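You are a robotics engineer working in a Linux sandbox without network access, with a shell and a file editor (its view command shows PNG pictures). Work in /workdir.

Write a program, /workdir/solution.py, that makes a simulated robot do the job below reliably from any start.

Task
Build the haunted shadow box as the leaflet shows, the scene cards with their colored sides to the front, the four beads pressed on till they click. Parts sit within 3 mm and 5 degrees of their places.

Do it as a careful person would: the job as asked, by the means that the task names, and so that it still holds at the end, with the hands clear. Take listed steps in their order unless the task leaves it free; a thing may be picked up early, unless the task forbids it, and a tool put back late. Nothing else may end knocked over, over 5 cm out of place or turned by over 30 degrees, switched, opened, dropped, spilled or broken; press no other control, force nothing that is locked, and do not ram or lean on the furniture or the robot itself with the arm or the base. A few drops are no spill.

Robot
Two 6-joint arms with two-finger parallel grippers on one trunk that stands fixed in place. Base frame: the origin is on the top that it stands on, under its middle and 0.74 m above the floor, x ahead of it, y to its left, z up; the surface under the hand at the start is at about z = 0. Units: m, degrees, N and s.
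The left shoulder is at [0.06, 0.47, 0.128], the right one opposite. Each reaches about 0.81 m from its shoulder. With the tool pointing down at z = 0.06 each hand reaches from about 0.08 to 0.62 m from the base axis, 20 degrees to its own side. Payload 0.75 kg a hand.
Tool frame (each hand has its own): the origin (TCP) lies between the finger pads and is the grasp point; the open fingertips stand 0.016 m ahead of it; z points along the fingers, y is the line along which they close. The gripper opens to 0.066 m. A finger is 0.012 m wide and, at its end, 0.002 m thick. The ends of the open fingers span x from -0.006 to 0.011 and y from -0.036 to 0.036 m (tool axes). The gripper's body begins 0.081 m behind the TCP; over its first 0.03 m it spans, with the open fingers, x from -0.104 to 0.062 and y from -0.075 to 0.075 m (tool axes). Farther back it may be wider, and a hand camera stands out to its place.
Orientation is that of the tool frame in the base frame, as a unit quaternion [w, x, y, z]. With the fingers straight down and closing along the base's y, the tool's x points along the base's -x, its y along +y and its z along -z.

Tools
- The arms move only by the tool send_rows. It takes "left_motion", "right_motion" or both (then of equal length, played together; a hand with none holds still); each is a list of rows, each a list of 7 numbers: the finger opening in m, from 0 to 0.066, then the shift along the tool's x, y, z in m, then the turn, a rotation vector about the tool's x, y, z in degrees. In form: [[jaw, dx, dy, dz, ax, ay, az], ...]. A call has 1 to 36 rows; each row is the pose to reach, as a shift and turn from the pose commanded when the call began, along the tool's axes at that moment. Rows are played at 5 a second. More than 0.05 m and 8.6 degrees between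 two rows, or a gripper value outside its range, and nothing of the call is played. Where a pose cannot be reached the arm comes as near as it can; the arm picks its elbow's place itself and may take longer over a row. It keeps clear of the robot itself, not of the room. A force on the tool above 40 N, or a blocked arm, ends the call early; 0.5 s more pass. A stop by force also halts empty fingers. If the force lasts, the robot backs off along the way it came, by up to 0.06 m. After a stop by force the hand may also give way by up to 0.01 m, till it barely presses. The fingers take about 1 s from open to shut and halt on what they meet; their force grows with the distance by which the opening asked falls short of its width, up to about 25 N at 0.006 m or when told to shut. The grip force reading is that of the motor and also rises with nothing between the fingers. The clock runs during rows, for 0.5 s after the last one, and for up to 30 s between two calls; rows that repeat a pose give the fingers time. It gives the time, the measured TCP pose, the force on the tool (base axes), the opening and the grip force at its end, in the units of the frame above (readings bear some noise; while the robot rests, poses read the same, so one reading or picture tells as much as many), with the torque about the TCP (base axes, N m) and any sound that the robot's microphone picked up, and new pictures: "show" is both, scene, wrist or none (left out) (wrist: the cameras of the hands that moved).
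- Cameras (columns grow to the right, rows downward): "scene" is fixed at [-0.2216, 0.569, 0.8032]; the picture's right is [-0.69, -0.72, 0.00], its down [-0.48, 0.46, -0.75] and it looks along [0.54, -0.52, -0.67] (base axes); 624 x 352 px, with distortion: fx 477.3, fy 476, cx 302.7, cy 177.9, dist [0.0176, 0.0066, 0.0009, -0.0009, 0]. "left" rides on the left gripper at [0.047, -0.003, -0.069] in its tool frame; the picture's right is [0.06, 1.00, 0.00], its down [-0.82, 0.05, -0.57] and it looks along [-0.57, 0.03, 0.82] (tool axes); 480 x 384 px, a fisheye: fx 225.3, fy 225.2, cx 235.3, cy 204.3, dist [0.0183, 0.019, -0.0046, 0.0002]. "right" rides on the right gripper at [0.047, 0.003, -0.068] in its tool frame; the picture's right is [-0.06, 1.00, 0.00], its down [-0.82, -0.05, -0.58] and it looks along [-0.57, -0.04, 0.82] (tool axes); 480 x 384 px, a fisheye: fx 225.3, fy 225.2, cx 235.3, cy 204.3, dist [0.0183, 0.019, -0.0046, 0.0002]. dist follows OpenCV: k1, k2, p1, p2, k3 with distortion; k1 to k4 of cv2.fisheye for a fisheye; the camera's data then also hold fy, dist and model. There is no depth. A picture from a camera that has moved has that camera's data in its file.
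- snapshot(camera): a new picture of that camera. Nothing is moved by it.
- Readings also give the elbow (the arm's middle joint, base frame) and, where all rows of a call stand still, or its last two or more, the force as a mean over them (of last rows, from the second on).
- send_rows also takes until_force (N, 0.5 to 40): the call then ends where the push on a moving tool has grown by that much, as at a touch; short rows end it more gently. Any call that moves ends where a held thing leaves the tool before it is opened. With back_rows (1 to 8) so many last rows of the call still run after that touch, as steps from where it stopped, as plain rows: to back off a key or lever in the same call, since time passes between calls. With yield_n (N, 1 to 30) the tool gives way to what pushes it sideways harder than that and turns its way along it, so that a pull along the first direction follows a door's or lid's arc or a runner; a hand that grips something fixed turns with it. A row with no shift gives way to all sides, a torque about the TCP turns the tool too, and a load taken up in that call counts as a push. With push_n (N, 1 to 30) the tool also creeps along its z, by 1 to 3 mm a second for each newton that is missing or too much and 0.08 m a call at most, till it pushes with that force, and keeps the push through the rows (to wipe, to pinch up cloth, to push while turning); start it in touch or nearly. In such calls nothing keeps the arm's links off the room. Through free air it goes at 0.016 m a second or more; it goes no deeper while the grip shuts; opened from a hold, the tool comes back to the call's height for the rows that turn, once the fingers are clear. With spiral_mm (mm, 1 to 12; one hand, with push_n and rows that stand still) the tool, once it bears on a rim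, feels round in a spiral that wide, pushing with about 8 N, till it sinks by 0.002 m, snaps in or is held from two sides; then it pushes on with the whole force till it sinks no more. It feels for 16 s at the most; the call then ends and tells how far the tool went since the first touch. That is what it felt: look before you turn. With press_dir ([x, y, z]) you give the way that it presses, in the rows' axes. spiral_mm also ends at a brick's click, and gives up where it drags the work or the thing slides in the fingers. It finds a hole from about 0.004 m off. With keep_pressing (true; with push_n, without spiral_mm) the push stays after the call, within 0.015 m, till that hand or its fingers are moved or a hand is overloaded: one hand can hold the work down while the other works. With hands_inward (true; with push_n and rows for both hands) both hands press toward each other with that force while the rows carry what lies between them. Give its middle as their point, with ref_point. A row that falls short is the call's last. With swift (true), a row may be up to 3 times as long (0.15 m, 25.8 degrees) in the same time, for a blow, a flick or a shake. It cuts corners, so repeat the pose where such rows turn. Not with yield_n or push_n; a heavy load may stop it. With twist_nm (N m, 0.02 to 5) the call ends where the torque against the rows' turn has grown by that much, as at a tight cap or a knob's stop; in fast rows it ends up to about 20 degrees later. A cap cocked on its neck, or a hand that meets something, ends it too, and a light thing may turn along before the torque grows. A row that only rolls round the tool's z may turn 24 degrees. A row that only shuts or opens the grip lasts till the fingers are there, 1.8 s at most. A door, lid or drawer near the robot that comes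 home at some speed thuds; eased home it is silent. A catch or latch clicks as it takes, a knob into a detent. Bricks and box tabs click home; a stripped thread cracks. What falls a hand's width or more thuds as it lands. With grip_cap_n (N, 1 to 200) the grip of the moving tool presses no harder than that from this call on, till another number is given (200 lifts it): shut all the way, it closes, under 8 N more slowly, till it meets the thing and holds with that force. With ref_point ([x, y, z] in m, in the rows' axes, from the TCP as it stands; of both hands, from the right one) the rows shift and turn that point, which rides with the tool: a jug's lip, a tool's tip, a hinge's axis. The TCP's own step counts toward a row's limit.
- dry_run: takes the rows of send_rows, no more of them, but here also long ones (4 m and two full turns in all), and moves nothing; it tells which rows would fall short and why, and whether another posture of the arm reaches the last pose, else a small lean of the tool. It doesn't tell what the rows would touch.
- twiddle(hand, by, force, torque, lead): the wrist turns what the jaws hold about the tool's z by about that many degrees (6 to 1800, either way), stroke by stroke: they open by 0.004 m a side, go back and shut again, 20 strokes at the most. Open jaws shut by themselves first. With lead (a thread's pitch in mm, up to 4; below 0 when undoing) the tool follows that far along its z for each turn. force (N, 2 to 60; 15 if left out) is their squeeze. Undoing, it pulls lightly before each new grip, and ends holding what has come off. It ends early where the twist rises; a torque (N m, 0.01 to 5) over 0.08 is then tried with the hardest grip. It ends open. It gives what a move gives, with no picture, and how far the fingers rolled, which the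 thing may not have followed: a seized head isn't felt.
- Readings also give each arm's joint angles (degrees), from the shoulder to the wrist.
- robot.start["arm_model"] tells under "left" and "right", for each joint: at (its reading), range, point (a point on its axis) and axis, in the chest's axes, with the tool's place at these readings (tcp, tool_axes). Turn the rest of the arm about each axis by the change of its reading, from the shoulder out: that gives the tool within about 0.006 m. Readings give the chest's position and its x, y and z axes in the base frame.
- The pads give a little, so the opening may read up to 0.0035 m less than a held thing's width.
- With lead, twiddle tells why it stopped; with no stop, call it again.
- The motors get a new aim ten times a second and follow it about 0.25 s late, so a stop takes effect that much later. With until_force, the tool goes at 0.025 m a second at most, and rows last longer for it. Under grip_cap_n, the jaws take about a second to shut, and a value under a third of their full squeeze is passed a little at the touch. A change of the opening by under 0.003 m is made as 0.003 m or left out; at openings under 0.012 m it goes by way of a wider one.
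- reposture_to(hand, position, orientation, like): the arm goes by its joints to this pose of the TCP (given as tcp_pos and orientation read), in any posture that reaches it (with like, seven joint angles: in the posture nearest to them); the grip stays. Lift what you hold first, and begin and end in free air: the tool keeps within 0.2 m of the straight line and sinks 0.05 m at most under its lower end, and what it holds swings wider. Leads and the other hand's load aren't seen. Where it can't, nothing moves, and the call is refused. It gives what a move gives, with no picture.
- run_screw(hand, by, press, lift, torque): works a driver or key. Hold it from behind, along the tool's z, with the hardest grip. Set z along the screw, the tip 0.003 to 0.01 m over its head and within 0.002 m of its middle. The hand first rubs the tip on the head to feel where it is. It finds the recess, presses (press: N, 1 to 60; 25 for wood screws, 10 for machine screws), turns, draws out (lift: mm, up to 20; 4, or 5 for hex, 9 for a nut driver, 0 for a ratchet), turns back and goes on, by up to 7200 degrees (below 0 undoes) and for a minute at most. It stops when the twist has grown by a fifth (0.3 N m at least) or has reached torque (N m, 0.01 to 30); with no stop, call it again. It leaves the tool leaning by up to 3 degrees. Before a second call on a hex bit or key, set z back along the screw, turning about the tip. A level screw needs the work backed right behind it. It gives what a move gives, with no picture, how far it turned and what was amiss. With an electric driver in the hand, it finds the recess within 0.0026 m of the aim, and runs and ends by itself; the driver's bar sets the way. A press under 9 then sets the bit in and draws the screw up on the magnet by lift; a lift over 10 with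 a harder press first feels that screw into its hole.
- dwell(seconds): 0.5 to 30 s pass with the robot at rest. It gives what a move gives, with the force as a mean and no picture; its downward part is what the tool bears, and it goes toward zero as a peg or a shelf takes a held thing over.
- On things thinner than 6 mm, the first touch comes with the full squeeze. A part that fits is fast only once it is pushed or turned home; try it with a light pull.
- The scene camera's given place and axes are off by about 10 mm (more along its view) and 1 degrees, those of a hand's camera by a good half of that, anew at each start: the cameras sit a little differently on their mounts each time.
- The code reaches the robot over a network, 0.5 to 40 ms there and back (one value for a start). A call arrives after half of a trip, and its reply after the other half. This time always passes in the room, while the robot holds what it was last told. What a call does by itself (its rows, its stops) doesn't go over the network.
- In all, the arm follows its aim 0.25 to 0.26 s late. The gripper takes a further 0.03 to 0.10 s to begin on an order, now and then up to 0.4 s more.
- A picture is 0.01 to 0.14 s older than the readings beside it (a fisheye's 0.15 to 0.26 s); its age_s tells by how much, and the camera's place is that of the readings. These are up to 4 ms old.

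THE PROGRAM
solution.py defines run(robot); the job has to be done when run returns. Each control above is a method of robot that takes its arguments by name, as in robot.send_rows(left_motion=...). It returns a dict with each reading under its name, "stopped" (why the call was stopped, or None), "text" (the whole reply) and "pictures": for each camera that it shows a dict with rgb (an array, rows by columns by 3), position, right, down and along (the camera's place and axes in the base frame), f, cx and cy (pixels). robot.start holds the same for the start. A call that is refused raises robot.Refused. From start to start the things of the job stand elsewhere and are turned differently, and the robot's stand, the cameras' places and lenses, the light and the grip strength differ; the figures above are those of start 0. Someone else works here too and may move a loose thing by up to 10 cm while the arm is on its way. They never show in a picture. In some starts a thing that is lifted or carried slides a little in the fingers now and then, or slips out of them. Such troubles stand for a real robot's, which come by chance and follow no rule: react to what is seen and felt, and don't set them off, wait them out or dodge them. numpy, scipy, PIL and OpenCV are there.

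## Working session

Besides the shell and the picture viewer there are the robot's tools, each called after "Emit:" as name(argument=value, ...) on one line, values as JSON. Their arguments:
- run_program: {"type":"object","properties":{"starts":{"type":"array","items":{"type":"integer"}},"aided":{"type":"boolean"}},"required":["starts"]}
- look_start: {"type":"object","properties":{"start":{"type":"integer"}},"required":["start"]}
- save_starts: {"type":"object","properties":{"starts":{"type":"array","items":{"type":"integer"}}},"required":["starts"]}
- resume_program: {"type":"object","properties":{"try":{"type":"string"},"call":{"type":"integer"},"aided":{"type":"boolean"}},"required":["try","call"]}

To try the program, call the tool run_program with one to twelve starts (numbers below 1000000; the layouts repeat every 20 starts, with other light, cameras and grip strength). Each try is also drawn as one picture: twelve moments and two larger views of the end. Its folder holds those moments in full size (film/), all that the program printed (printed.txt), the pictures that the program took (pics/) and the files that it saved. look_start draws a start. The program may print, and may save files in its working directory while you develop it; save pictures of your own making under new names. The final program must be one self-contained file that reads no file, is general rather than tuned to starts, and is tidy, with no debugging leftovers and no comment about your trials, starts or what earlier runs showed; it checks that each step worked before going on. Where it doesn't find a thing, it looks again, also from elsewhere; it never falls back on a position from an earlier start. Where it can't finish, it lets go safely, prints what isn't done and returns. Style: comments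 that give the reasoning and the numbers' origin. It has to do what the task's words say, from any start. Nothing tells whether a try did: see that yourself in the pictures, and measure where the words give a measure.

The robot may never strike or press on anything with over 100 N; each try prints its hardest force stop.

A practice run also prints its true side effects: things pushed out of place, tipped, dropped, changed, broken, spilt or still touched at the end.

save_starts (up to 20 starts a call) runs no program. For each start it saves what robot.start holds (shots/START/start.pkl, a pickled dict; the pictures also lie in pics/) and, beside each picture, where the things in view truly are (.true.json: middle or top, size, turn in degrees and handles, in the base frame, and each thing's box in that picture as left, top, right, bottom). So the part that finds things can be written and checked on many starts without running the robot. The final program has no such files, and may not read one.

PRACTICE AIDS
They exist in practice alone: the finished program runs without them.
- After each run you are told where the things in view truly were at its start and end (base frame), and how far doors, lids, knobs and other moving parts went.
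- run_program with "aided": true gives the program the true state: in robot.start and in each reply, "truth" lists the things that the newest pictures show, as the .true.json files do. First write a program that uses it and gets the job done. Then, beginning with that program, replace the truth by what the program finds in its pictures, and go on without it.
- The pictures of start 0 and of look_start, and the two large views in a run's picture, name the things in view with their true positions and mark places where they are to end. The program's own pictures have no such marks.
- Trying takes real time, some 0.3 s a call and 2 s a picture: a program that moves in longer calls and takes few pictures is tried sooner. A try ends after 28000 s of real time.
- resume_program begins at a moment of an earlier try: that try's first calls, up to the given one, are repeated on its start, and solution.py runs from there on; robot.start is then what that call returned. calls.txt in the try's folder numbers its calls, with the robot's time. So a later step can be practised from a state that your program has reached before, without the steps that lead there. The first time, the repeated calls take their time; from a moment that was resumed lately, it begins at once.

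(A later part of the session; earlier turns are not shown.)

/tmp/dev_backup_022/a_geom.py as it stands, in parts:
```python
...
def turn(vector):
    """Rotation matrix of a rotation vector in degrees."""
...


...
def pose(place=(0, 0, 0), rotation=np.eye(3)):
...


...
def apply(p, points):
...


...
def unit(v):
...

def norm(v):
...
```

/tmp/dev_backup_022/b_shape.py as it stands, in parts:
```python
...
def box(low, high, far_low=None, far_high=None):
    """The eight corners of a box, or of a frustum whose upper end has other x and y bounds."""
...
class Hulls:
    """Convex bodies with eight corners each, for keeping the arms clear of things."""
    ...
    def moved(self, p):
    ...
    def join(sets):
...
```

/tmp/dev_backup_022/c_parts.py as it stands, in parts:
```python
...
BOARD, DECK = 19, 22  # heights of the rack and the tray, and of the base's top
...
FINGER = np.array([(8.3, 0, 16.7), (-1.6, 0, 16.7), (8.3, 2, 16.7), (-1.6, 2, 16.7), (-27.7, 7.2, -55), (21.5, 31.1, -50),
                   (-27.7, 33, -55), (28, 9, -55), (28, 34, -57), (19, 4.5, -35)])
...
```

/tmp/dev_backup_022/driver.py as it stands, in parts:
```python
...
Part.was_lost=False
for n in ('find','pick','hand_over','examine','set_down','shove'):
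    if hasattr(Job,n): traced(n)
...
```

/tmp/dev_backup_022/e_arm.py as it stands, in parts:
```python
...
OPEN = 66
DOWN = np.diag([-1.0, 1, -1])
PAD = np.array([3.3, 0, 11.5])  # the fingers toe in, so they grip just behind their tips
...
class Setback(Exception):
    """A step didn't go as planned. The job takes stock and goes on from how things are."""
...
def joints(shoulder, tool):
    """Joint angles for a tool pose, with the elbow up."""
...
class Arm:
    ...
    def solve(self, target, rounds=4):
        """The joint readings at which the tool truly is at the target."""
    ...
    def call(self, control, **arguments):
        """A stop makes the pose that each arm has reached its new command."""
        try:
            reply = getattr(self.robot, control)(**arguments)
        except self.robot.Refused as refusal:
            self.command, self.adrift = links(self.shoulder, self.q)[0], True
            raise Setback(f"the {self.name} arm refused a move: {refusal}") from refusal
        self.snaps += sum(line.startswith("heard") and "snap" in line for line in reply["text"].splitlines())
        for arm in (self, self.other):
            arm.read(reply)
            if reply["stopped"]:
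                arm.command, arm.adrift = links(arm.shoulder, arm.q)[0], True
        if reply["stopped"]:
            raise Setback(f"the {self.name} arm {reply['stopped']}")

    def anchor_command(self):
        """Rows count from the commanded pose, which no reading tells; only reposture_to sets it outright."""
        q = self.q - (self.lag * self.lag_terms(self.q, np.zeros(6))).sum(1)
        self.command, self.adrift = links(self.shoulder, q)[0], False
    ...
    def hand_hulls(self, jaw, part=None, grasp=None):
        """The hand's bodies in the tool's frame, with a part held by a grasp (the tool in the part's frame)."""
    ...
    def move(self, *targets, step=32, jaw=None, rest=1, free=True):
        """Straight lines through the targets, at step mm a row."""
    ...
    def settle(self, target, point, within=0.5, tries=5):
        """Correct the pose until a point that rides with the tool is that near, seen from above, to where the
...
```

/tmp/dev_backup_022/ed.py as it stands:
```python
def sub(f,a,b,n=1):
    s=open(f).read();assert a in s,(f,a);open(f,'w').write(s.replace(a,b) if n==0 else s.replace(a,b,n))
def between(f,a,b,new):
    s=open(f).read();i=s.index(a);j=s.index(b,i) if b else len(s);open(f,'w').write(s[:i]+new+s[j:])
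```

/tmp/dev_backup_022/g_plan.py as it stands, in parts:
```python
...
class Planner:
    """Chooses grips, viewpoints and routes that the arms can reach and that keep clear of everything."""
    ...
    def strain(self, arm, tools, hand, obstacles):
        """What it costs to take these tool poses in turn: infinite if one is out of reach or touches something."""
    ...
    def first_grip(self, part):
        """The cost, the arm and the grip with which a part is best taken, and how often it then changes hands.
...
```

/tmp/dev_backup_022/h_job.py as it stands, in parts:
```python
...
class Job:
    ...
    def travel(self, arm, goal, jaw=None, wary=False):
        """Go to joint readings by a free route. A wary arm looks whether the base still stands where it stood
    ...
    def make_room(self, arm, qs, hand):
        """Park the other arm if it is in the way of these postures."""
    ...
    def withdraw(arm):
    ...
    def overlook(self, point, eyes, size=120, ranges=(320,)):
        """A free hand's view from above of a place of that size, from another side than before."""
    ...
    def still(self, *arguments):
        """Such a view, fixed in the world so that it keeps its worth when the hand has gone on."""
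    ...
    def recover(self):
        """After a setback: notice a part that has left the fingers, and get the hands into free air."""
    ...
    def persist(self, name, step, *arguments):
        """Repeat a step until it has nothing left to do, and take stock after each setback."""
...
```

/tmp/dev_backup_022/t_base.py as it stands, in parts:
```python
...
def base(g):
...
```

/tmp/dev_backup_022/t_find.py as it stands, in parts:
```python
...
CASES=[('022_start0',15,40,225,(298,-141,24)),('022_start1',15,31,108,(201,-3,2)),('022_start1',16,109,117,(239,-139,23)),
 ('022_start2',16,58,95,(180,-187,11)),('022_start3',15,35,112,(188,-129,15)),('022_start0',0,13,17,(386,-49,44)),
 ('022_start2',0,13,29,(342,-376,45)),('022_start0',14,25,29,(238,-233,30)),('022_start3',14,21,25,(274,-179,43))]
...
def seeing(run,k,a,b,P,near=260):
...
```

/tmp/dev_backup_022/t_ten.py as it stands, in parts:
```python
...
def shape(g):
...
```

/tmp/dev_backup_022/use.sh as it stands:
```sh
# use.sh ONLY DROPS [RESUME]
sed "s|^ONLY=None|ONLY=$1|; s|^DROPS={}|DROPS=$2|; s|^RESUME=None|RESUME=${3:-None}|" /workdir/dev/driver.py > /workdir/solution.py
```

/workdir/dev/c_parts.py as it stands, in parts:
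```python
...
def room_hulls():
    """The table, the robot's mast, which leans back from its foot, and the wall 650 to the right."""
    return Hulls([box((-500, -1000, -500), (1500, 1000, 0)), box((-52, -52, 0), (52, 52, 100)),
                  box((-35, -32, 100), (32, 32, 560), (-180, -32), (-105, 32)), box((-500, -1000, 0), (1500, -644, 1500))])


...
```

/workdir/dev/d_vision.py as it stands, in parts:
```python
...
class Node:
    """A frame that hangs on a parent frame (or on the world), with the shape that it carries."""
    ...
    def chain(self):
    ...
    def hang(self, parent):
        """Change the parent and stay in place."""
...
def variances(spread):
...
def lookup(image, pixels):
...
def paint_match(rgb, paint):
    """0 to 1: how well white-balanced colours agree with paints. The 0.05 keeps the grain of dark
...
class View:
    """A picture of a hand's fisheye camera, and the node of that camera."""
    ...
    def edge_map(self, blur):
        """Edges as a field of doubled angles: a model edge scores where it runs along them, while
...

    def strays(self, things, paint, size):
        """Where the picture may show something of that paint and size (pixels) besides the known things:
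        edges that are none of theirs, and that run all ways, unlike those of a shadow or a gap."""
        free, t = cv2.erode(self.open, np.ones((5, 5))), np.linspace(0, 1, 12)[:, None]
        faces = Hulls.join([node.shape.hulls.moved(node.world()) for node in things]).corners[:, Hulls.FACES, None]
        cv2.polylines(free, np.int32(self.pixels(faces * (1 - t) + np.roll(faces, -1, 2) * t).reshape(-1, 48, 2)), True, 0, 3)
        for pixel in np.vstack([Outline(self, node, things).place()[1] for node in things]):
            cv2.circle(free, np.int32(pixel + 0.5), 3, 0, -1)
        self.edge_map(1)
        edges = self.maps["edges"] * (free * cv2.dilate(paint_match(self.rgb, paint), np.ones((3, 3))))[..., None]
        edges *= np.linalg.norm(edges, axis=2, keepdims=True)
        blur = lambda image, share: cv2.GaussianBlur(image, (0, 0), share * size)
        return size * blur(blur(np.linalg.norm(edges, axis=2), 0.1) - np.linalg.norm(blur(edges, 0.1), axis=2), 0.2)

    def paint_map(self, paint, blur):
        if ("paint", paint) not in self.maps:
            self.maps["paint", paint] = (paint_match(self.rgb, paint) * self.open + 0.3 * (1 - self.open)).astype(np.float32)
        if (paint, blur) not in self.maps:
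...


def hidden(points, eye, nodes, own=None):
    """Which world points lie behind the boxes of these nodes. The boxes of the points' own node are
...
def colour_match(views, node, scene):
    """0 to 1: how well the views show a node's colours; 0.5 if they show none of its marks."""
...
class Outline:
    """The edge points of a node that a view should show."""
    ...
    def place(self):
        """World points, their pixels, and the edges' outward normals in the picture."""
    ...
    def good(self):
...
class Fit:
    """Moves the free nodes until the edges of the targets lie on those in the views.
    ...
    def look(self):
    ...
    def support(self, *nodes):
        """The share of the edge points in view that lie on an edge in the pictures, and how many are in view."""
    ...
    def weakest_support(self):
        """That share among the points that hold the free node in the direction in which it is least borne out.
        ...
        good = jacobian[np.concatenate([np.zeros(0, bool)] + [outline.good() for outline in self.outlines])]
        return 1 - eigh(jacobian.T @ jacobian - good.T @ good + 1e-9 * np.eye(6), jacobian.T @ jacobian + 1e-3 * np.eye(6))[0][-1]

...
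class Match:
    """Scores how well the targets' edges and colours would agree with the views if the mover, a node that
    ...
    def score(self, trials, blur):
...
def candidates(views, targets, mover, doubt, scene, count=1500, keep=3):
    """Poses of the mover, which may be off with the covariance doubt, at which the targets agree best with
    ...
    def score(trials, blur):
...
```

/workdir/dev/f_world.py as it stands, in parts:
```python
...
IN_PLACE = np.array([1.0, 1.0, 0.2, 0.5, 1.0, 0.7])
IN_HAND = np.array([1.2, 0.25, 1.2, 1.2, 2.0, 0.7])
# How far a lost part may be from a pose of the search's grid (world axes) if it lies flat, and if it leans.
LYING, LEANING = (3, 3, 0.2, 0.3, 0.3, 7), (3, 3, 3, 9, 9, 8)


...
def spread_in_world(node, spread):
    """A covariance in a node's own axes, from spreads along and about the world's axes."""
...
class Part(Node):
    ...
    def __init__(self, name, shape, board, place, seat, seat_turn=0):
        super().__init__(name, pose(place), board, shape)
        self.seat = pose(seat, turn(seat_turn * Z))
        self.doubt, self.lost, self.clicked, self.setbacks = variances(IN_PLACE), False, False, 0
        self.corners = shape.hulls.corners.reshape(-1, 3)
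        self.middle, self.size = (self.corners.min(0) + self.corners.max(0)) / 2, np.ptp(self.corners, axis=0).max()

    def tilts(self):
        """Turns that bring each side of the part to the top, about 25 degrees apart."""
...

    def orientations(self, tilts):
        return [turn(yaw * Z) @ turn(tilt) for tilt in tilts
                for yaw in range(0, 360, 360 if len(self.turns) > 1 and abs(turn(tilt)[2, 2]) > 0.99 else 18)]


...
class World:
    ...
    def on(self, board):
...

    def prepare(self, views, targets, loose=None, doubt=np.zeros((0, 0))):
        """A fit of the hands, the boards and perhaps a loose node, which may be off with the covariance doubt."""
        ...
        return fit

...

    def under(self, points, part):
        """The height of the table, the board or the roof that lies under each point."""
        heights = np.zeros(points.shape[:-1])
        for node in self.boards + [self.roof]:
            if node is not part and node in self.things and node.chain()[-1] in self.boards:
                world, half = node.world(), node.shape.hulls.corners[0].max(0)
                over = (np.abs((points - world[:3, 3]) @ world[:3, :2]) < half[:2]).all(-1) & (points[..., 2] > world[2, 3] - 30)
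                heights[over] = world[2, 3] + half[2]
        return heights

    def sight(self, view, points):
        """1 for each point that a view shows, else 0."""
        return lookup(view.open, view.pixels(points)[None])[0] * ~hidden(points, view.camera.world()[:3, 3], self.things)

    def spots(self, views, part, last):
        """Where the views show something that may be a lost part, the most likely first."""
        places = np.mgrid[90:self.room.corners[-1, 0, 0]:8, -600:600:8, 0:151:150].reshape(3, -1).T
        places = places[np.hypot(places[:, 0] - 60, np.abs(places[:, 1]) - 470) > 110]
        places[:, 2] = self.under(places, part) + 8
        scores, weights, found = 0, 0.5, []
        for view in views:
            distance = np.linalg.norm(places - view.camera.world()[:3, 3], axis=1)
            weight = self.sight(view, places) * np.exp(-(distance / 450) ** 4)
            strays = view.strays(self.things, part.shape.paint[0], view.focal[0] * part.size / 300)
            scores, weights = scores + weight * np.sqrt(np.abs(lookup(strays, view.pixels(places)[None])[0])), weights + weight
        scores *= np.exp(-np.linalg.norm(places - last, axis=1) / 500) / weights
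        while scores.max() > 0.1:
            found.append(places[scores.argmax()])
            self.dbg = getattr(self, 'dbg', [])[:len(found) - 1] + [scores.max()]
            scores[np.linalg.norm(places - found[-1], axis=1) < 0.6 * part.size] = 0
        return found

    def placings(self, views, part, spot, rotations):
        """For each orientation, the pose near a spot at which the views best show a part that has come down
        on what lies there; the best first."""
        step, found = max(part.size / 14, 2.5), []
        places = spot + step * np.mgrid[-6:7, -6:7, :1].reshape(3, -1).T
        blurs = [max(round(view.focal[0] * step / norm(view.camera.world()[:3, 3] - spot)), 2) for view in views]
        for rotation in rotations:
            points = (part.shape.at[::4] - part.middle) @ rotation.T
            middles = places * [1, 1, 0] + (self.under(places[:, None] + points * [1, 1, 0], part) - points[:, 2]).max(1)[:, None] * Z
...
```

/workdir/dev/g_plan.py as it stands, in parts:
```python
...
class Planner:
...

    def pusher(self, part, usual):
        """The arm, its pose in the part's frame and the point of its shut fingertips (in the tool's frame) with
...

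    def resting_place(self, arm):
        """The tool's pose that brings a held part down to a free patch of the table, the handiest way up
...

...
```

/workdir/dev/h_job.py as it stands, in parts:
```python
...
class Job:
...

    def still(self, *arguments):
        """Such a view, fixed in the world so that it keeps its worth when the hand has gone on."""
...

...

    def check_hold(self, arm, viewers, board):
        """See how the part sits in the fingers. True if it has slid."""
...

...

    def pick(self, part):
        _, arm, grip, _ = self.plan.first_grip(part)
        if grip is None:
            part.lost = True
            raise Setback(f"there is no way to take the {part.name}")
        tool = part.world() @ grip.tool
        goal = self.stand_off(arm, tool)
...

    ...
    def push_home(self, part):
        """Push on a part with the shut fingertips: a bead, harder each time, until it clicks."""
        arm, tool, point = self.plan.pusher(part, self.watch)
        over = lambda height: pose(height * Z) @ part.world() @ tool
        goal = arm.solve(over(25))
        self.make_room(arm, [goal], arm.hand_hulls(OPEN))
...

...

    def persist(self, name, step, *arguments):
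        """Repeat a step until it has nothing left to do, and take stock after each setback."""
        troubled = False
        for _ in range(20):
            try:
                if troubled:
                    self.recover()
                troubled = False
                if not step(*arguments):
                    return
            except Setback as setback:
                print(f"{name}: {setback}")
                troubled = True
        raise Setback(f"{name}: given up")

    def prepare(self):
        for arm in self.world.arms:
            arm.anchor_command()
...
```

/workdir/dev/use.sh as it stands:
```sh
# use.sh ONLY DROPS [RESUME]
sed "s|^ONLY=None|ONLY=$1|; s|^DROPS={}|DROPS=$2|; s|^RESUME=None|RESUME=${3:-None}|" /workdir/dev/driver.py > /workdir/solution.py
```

```bash
cd /workdir/dev
python3 - <<'EOF'
from ed import *
between('d_vision.py','    def strays(self','    def paint_map(self','''    def heed_only(self, paint, things):
        """Keep only those edges in the edge map that border on a paint and are none of the known things'."""
        free, t = cv2.erode(self.open, np.ones((5, 5))), np.linspace(0, 1, 12)[:, None]
        faces = Hulls.join([node.shape.hulls.moved(node.world()) for node in things]).corners[:, Hulls.FACES, None]
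        cv2.polylines(free, np.int32(self.pixels(faces * (1 - t) + np.roll(faces, -1, 2) * t).reshape(-1, 48, 2)), True, 0, 3)
        for pixel in np.vstack([Outline(self, node, things).place()[1] for node in things]):
            cv2.circle(free, np.int32(pixel + 0.5), 2, 0, -1)
        self.edge_map(1)
        edges = self.maps["edges"] * (free * cv2.dilate(paint_match(self.rgb, paint), np.ones((3, 3))))[..., None]
        self.maps = {"edges": edges * np.linalg.norm(edges, axis=2, keepdims=True)}

    def knots(self, size):
        """Where edges run all ways within about size pixels, as those of a thing do and those of a gap don't."""
        edges, blur = self.maps["edges"], lambda image, share: cv2.GaussianBlur(image, (0, 0), share * size)
        return np.sqrt(np.abs(size * blur(blur(np.linalg.norm(edges, axis=2), 0.1) - np.linalg.norm(blur(edges, 0.1), axis=2), 0.2)))

''')
between('f_world.py','    def under(self',None,'''    def under(self, points, part):
        """The height of the table, the board or the roof that lies under each point."""
        heights = np.zeros(points.shape[:-1])
        for node in self.boards + [self.roof]:
            if node is not part and node in self.things and node.chain()[-1] in self.boards:
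                world, half = node.world(), node.shape.hulls.corners[0].max(0)
                over = (np.abs((points - world[:3, 3]) @ world[:3, :2]) < half[:2]).all(-1) & (points[..., 2] > world[2, 3] - 30)
                heights[over] = world[2, 3] + half[2]
        return heights

    def spots(self, views, part, last):
        """Where, between the robot and the leaflet, the views show something that may be a lost part; the most
        likely first. A view counts for the places that it can see, and the less the farther off they are."""
        places = np.mgrid[90:self.room.corners[-1, 0, 0]:8, -600:600:8, 0:151:150].reshape(3, -1).T
        places = places[np.hypot(places[:, 0] - 60, np.abs(places[:, 1]) - 470) > 110]
        places[:, 2] = self.under(places, part) + 8
        scores, weights, found = np.zeros(len(places)), 0.5, []
        for view in views:
            eye, pixels = view.camera.world()[:3, 3], view.pixels(places)[None]
            weight = lookup(view.open, pixels)[0] * ~hidden(places, eye, self.things) * np.exp(-(((places - eye) / 450) ** 2).sum(1) ** 2)
            scores, weights = scores + weight * lookup(view.knots(view.focal[0] * part.size / 300), pixels)[0], weights + weight
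        scores *= np.exp(-np.linalg.norm(places - last, axis=1) / 500) / weights
        while scores.max() > 0.2:
            found.append(places[scores.argmax()])
            scores[np.linalg.norm(places - found[-1], axis=1) < 0.6 * part.size] = 0
        return found

    def placings(self, views, part, spot):
        """For each orientation, the pose near a spot at which the views best show a part that has come down
        on what lies there; the best first. A view counts by how large the part looks in it, or else any
        streak would pass for a plate seen edge on."""
        step, found = max(part.size / 14, 2.5), []
        places, sights = spot + step * np.mgrid[-7:8, -7:8, :1].reshape(3, -1).T, [view.camera.world()[:3, 3] - spot for view in views]
        for rotation in part.orientations():
            points = (part.shape.at[::4] - part.middle) @ rotation.T
            middles = places * [1, 1, 0] + np.outer((self.under(places[:, None] + points * [1, 1, 0], part) - points[:, 2]).max(1), Z)
            middle, scores = np.median(middles, 0), 0
            part.local, trials = pose(middle - rotation @ part.middle, rotation), np.c_[(middles - middle) @ rotation, 0 * middles]
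            for view, sight in zip(views, sights):
                size = np.linalg.eigvalsh(np.cov(np.cross(points, unit(sight)).T))[1:].prod() ** 0.25
                blur = max(round(0.8 * view.focal[0] * step / norm(sight)), 2)
                scores += size * (Match([view], [part], part, [part]).score(trials, blur) - 0.4)
            found.append((scores.max(), pose(middles[scores.argmax()] - rotation @ part.middle, rotation)))
        return [local for _, local in sorted(found, key=lambda f: -f[0])]

    def bear_out(self, views, part, local):
        """Fit a part from near a pose. Gives how well the views then bear it out (0 to 1), and the pose."""
        part.local, scene = local, self.things + [part]
        doubt = spread_in_world(part, (3, 3, 3, 9, 9, 8))  # half a step of the search
        part.local = candidates(views, [part], part, doubt, scene, count=500, keep=1)[0]
        fit = Fit(views, [part], [part], doubt, scene).run()
        share, count = fit.support()
        colour = min(colour_match(views, part, scene) / 0.4, 1)
        return np.sqrt(share * fit.weakest_support()) * count / (count + 10) * colour, part.local

    def identify(self, views, part, spot):
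        """Try a lost part at a spot in every orientation, and in its seat and its place in the kit. If near views
        bear it out, it is put there. True then. Right fits score over 0.6, wrong ones under 0.5."""
        slots = [self.base.local @ part.seat, part.board.local @ part.place]
        results = [self.bear_out(views, part, local) for local in slots + self.placings(views, part, spot)[:120]]
        merit, local = max(results, key=lambda result: result[0])
        print("dbg", spot.round(), round(merit, 2), np.argsort([-r[0] for r in results])[:4], apply(local, part.middle).round(), local[2, :3])
        if merit < 0.53:
            return False
        # A round part is taken as turned so that one of its grips closes level.
        spin = np.degrees(np.arctan2(local[2, 1], local[2, 0])) * (len(part.turns) > 1)
        part.local, part.doubt, part.lost = local @ pose(rotation=turn(spin * Z)), variances([1] * 6), False
        middle = apply(local, part.middle)
        if self.under(middle[None], part)[0]:
            part.hang(min(self.boards, key=lambda board: norm(board.local[:3, 3] - middle)))
        return True
''')
sub('f_world.py','''# How far a lost part may be from a pose of the search's grid (world axes) if it lies flat, and if it leans.
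LYING, LEANING = (3, 3, 0.2, 0.3, 0.3, 7), (3, 3, 3, 9, 9, 8)
''','')
sub('f_world.py','''        self.seat = pose(seat, turn(seat_turn * Z))
        self.doubt, self.lost, self.clicked, self.setbacks = variances(IN_PLACE), False, False, 0
''','''        self.board, self.place, self.seat = board, pose(place), pose(seat, turn(seat_turn * Z))
        self.doubt, self.lost, self.clicked, self.setbacks, self.drags = variances(IN_PLACE), False, False, 0, 0
''')
sub('f_world.py','''    def orientations(self, tilts):
        return [turn(yaw * Z) @ turn(tilt) for tilt in tilts
''','''    def orientations(self):
        return [turn(yaw * Z) @ turn(tilt) for tilt in [*self.rests, *self.tilts()]
''')
sub('d_vision.py','''        return 1 - eigh(jacobian.T @ jacobian - good.T @ good + 1e-9 * np.eye(6), jacobian.T @ jacobian + 1e-3 * np.eye(6))[0][-1]''',
'''        return eigh(good.T @ good + 1e-3 * np.eye(6), jacobian.T @ jacobian + 1e-3 * np.eye(6))[0][0]''')

sub('c_parts.py','''    """The table, the robot's mast, which leans back from its foot, and the wall 650 to the right."""
    return Hulls([box((-500, -1000, -500), (1500, 1000, 0)), box((-52, -52, 0), (52, 52, 100)),
''','''    """The table, the robot's shoulders, its mast, which leans back from its foot, and the wall 650 to the right."""
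    return Hulls([box((-500, -1000, -500), (1500, 1000, 0)), box((-15, 395, 0), (135, 545, 300)),
                  box((-15, -545, 0), (135, -395, 300)), box((-52, -52, 0), (52, 52, 100)),
''')
sub('e_arm.py','''        """A stop makes the pose that each arm has reached its new command."""''','''        """A stop makes the pose that each arm has reached its new command. After a row that falls short, the
        command isn't known."""''')
sub('e_arm.py','''            raise Setback(f"the {self.name} arm {reply['stopped']}")
''','''            raise Setback(f"the {self.name} arm {reply['stopped']}")
        if control == "send_rows" and "out of reach" in reply["text"]:
            self.anchor_command()
            raise Setback(f"the {self.name} arm fell short of a pose")
''')

between('g_plan.py','    def pusher(self','    def resting_place','''    def pusher(self, part, spot, shifts, usual=None):
        """The arm, its pose and the point of its shut fingertips (in the tool's frame) with which a spot of a
        part is best pushed on and led through the shifts: as upright as can be. None if there is none."""
        obstacles, hand, best = self.obstacles(part), self.world.left.hand_hulls(0), (np.inf, None)
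        for arm in self.world.arms:
            for heading in range(0, 360, 15):
                for lean in (0, 8, 16, 24, 32, 40, -8, -16, -24, -32, -40):
                    rotation = turn(heading * Z) @ turn(-lean * Y) @ DOWN
                    point = np.array([PAD[0] - 4 * np.sign(np.round(rotation[2, 0], 3)), 0, FINGER[0, 2]])
                    tool = pose(spot - rotation @ point, rotation)
                    cost = (lean / 15) ** 2 + (arm is not usual)
                    if cost < best[0]:
                        cost += self.strain(arm, [pose(shift) @ tool for shift in shifts], hand, obstacles)
                        cost += np.abs(joints(arm.shoulder, tool) - arm.q).max() / 200
                        best = min(best, (cost, (arm, tool, point)), key=lambda b: b[0])
        return best[1]

    def dragging(self, part):
        """The level shift that brings a part farthest into the open without its running into anything, and
        the fingertip for it, which bears on the middle of the part's bulk."""
        world, obstacles, ways = part.world(), self.obstacles(part), []
        low, high = max(part.shape.boxes, key=lambda bounds: np.prod(bounds[1] - bounds[0]))
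        spot = apply(world, (low + high) / 2) + min((high - low) / 2 / (np.abs(world[2, :3]) + 1e-6)) * Z
        gap = lambda shift: part.shape.hulls.moved(pose(shift + 3 * Z) @ world).gap(obstacles)
        for heading in range(0, 360, 15):
            for length in range(10, 101, 10):
                shift = length * turn(heading * Z) @ X
                if gap(shift) < min(gap(0 * X), 0) - 1:
                    break
                end = apply(world, part.middle) + shift
                floor = self.world.under(end[None], part)[0]
                room = Hulls(box(end * [1, 1, 0] + floor * Z + 60 * Z - 1, end + 130 * Z)).gap(obstacles)
                beside = Hulls(box(end * [1, 1, 0] + floor * Z + 4 * Z - 1, end + 9 * Z)).gap(
                    Hulls(obstacles.corners[obstacles.corners[..., 2].max(1) > floor + 1]))
                ways.append((min(room, beside, 55) - length / 10, shift))
        for _, shift in sorted(ways, key=lambda way: -way[0])[:12]:
            pusher = self.pusher(part, spot, [40 * Z, 0 * Z, shift / 2, shift, shift + 40 * Z])
            if pusher:
                return shift, *pusher
        raise Setback(f"there is no way to take the {part.name}")

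''')
between('h_job.py','    def still(self','    def check_hold','''    def still(self, part, *arguments):
        """Such a view for finding a part, fixed in the world so that it keeps its worth when the hand has gone on."""
        views = self.overlook(*arguments)
        for view in views:
            self.world.look([view])
            view.camera = Node("camera", view.camera.world())
            view.heed_only(part.shape.paint[0], self.world.things)
        return views

    def find(self, part):
        """Search for a part from high up, first round where it was last and then ever farther off, and make
        sure of each likely spot from near by."""
        w, last, views, checked = self.world, apply(part.world(), part.middle) * [1, 1, 0] + BOARD * Z, [], []
        patches = [np.array([x, y, BOARD]) for x in (190, 380) for y in (-380, -150, 80, 310)] + [np.array([330, 520, 0])]
        part.parent = None
        try:
            for patch in [last] + sorted(patches, key=lambda patch: norm(patch - last)):
                eyes = []
                views += [view for _ in range(3 if patch is last else 2) for view in self.still(part, patch, eyes)]
                for spot in [s for s in w.spots(views, part, last)[:len(checked) + 2] if all(norm(s - c) > part.size / 3 for c in checked)][:2]:
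                    ranges, sides = np.array([110, 150, 200]) + 0.6 * part.size, []
                    near = [view for _ in range(3) for view in self.still(part, spot, sides, part.size, ranges)]
                    if near and w.identify(near, part, spot):
                        return
                    checked.append(spot)
        finally:
            if part.lost:
                part.local = pose(last - part.middle)
        raise Setback(f"the {part.name} cannot be found")

''')
sub('h_job.py','''        if grip is None:
            part.lost = True
            raise Setback(f"there is no way to take the {part.name}")
''','''        if grip is None:
            return self.drag(part)
''')
sub('h_job.py','''    def pick(self, part):''','''    def drag(self, part):
        """Draw a part that no grip gets at into the open, under the shut fingertips. It is then sought anew."""
        shift, arm, tool, point = self.plan.dragging(part)
        print("dbg drag", shift, arm.name, tool[:3, 3], tool[:3, 2])
        goal = arm.solve(pose(40 * Z) @ tool)
        self.make_room(arm, [goal, arm.solve(pose(shift) @ tool)], arm.hand_hulls(OPEN))
        self.travel(arm, goal, 0)
        arm.retreat, part.lost = [pose(40 * Z) @ tool], True
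        arm.move(pose(5 * Z) @ tool, step=7)
        arm.settle(pose(5 * Z) @ tool, point, within=1.0, tries=2)
        # The arm gives about 0.5 mm per newton, so 3 mm too deep is a light push.
        arm.move(pose(-3 * Z) @ tool, step=3, free=False)
        arm.move(pose(shift - 3 * Z) @ tool, step=5, free=False)
        arm.retreat, part.local = [pose(shift + 40 * Z) @ tool], pose(shift) @ part.world()
        part.parent = None
        self.withdraw(arm)

    def pick(self, part):''')
between('h_job.py','        arm, tool, point = self.plan.pusher(part, self.watch)','        goal = arm.solve(over(25))','''        pusher = self.plan.pusher(part, apply(part.world(), part.crown), [-3 * Z, 25 * Z], self.watch)
        if pusher is None:
            raise Setback(f"no fingertip gets at the {part.name}")
        arm, tool, point = pusher
        over = lambda height: pose(height * Z) @ tool
''')
sub('f_world.py','self.setbacks, self.drags = variances(IN_PLACE), False, False, 0, 0','self.setbacks = variances(IN_PLACE), False, False, 0')
between('h_job.py','    def persist(self','    def prepare','''    def persist(self, name, step, *arguments):
        """Repeat a step until it has nothing left to do, and take stock after each setback. Four of a kind
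        in a row are enough."""
        setbacks = [None]
        while len(setbacks) <= 24 and (setbacks[-1] is None or setbacks[-4:].count(setbacks[-1]) < 4):
            try:
                if setbacks[-1]:
                    self.recover()
                if not step(*arguments):
                    return
                setbacks.append(None)
            except Setback as setback:
                print(f"{name}: {setback}")
                setbacks.append(str(setback))
        raise Setback(f"{name}: given up")

''')
sub('driver.py',"'shove')","'drag')")
EOF
cat > t_x.py <<'EOF'
from t_find import *
np.set_printoptions(precision=2)
import multiprocessing as mp,io,contextlib
def st(run,k,pics):
    vs,part=still(run,k,pics)
    for v in vs: v.heed_only(part.shape.paint[0],w.things)
    return vs,part
def job(c):
    run,k,a,b,P=CASES[c];f=io.StringIO()
    with contextlib.redirect_stdout(f):
        P=np.array(P,float);vs,part=st(run,k,[a,a+1] if c!=6 else [21,25]);S=w.spots(vs,part,P+[30,-60,0])
        for n,spot in enumerate(S[:3]):
            pics=[i for _,i in seeing(run,k,a,b,spot,230)][:3]
            if len(pics)<2: continue
            vs,part=st(run,k,pics);t=time.time();print(run[4:],part.name,n,pics,'off',round(norm(spot-P)),end=' ')
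            ok=w.identify(vs,part,spot)
            if ok:
                t1=time.time()-t;pl=Planner(w);cost,arm,g,cnt=pl.first_grip(part);print('    err',round(norm(apply(part.world(),part.middle)-P)),'t',round(t1),'grip',cost,cnt,end=' ')
                try: d=pl.dragging(part);print('drag',d[0],d[1].name,d[2][:3,2],round(time.time()-t))
                except Setback as e: print(e)
    return f.getvalue()
with mp.Pool(2) as p:
    for o in p.imap(job,range(len(CASES))): print(o,end='')
EOF
OMP_NUM_THREADS=1 python3 t_x.py 2>&1 | cut -c1-250
```

```text
start0 ghost 0 [49, 115, 42] off 16 dbg [ 306. -128.   30.] 0.53 [ 6  4  2 16] [ 300. -140.   25.] [ 1. -0.  0.]
start0 ghost 1 [49, 50, 42] off 26 dbg [ 306. -160.    8.] 0.77 [ 4 10  9  3] [ 300. -140.   24.] [ 1.   -0.01 -0.  ]
    err 3 t 16 grip 20.417248361973478 1 drag [43.3 25.   0. ] right [-0.14  0.51 -0.85] 19
start0 ghost 2 [43, 42, 44] off 107 dbg [ 402. -160.    8.] 0.34 [29 40 70 23] [ 378. -166.   16.] [-0.5   0.86  0.  ]
start1 ghost 0 [51, 46, 66] off 10 dbg [194.  -8.   8.] 0.61 [42  8 56 26] [205.  -4.   3.] [-0.99  0.03 -0.11]
    err 5 t 18 grip 9.503935579943915 1 drag [-19.32   5.18   0.  ] right [ 0.  0. -1.] 20
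start1 ghost 1 [35, 33, 34] off 152 dbg [ 274. -136.    8.] 0.21 [67 23 76  5] [ 301. -137.   10.] [-0.08  0.96  0.27]
start1 ghost 2 [33, 41, 35] off 249 dbg [ 394. -160.    8.] 0.25 [113  37  93  22] [ 367. -156.   21.] [ 0.48 -0.11 -0.87]
start1 cat 0 [116, 115] off 16 dbg [ 242. -136.    8.] 0.72 [81 15 40 13] [ 242. -140.   23.] [-0.02  0.86 -0.51]
    err 4 t 10 grip 14.194138957720828 1 drag [-70.   0.   0.] right [ 0.14 -0.   -0.99] 12
start1 cat 1 [116, 115, 112] off 46 dbg [ 282. -136.    8.] 0.79 [ 8 49 22 96] [ 242. -140.   23.] [ 0.02 -0.86 -0.51]
    err 4 t 16 grip 14.167022668074805 1 drag [-70.   0.   0.] right [ 0.14 -0.   -0.99] 18
start1 cat 2 [115, 116] off 35 dbg [ 226. -168.    8.] 0.75 [61 40 45 26] [ 242. -140.   23.] [-0.02  0.86 -0.51]
    err 4 t 11 grip 14.193836512867744 1 drag [-70.   0.   0.] right [ 0.14 -0.   -0.99] 13
start2 cat 0 [77, 86, 78] off 17 dbg [ 170. -200.    8.] 0.7 [ 3 98 47 95] [ 175. -183.   11.] [-0.66  0.74 -0.14]
    err 7 t 17 grip inf 0 drag [-48.3  -12.94   0.  ] right [ 0.  0. -1.] 18
start2 cat 1 [77, 86, 90] off 28 dbg [ 186. -160.    8.] 0.64 [38 60 12 62] [ 175. -182.   11.] [-0.67  0.74 -0.1 ]
    err 7 t 17 grip inf 0 drag [-48.3  -12.94   0.  ] right [ 0.  0. -1.] 18
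start2 cat 2 [77, 86, 87] off 62 dbg [ 178. -128.   30.] 0.32 [62 84 92 13] [ 209. -142.    6.] [-0.75 -0.61 -0.26]
start3 ghost 0 [48, 110, 40] off 24 dbg [ 186. -152.    8.] 0.7 [ 5  4 15  8] [ 186. -129.   15.] [ 0.73 -0.68 -0.01]
    err 2 t 18 grip inf 0 drag [-48.3   12.94   0.  ] right [-0.12  0.07 -0.99] 20
start3 ghost 1 [111, 110] off 175 dbg [ 362. -144.    8.] 0.26 [32 48 45 83] [ 380. -123.   47.] [-0.06 -0.44  0.9 ]
start3 ghost 2 [42, 111, 48] off 15 dbg [ 178. -120.    8.] 0.78 [101  14  10   3] [ 186. -130.   14.] [ 0.73 -0.68 -0.01]
    err 3 t 19 grip inf 0 drag [-48.3   12.94   0.  ] right [-0.12  0.07 -0.99] 21
start0 candle 0 [16, 15] off 18 dbg [394. -56.  30.] 0.84 [ 3  2  6 16] [388. -49.  44.] [ 0.02 -0.03  1.  ]
    err 2 t 4 grip 2.0746565669145536 0 drag [10.  0.  0.] right [ 0.  0. -1.] 7
start2 candle 0 [16, 27, 28] off 22 dbg [ 346. -360.   31.] 0.69 [25 27 93 86] [ 338. -372.   45.] [-0.  0.  1.]
    err 6 t 6 grip 1.6117620073511818 0 drag [-10.   0.   0.] right [ 0.  0. -1.] 8
start2 candle 1 [16, 28, 27] off 23 dbg [ 330. -384.   27.] 0.72 [17 20 89 79] [ 338. -372.   45.] [ 0.01 -0.01  1.  ]
    err 6 t 6 grip 1.6125252052092356 0 drag [-10.   0.   0.] right [ 0.  0. -1.] 9
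start2 candle 2 [27, 16, 28] off 47 dbg [ 362. -336.   31.] 0.7 [32  6  3  5] [ 338. -372.   45.] [ 0.   -0.01  1.  ]
    err 6 t 5 grip 1.612895448715292 0 drag [-10.   0.   0.] right [ 0.  0. -1.] 8
start0 pumpkin 0 [28, 27] off 5 dbg [ 242. -232.   27.] 0.73 [31 20 58 36] [ 240. -232.   30.] [ 0.9  -0.02  0.44]
    err 2 t 10 grip 6.962400915485565 0 drag [19.32  5.18  0.  ] right [ 0.  0. -1.] 11
start0 pumpkin 1 [27, 28] off 31 dbg [ 242. -264.   27.] 0.77 [ 3 88 79  2] [ 240. -232.   30.] [-0.9   0.02  0.44]
    err 2 t 10 grip 6.2538928225097985 0 drag [19.32  5.18  0.  ] right [ 0.  0. -1.] 11
start0 pumpkin 2 [27, 28] off 36 dbg [ 274. -232.   27.] 0.73 [60 50 75 82] [ 240. -232.   30.] [-0.9   0.02  0.44]
    err 2 t 10 grip 6.232022650711682 0 drag [19.32  5.18  0.  ] right [ 0.  0. -1.] 11
start3 pumpkin 0 [24, 23] off 17 dbg [ 274. -184.   27.] 0.75 [78 74  3  2] [ 272. -179.   43.] [-0.  0.  1.]
    err 2 t 10 grip 1.1347908373425437 0 drag [30.   51.96  0.  ] right [-0.13  0.04 -0.99] 11
start3 pumpkin 1 [23, 24] off 56 dbg [ 282. -136.    8.] 0.32 [45 41 79 26] [ 274. -176.   40.] [-0.23 -0.5  -0.83]
start3 pumpkin 2 [24, 23] off 41 dbg [ 298. -208.   27.] 0.77 [62  3  4 63] [ 272. -179.   43.] [-0.   -0.01  1.  ]
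    err 2 t 11 grip 1.1151623502171812 0 drag [30.   51.96  0.  ] right [-0.13  0.04 -0.99] 12
```

```bash
cd /workdir/dev && python3 - <<'EOF'
from ed import *
sub('f_world.py','if merit < 0.53:','if merit < 0.48:')
sub('f_world.py','Right fits score over 0.6, wrong ones under 0.5.','A wrong fit scores up to about 0.4.')
EOF
sh use.sh None "{14:1,15:1,16:1,17:1}" && head -12 ../solution.py
```

```text
import sys; sys.path.insert(0,'/workdir/dev')
import harness,traceback,pickle,os
import h_job
from h_job import *
h=harness.h
RESUME=None
ONLY=None   # part indices
DROPS={14:1,15:1,16:1,17:1}    # part index: count
_install=Job.install
def install(J,part):
    w=J.world;k=w.parts.index(part)
    if not h.world: h.world=w;h.drops={w.parts[i]:n for i,n in DROPS.items()}
```

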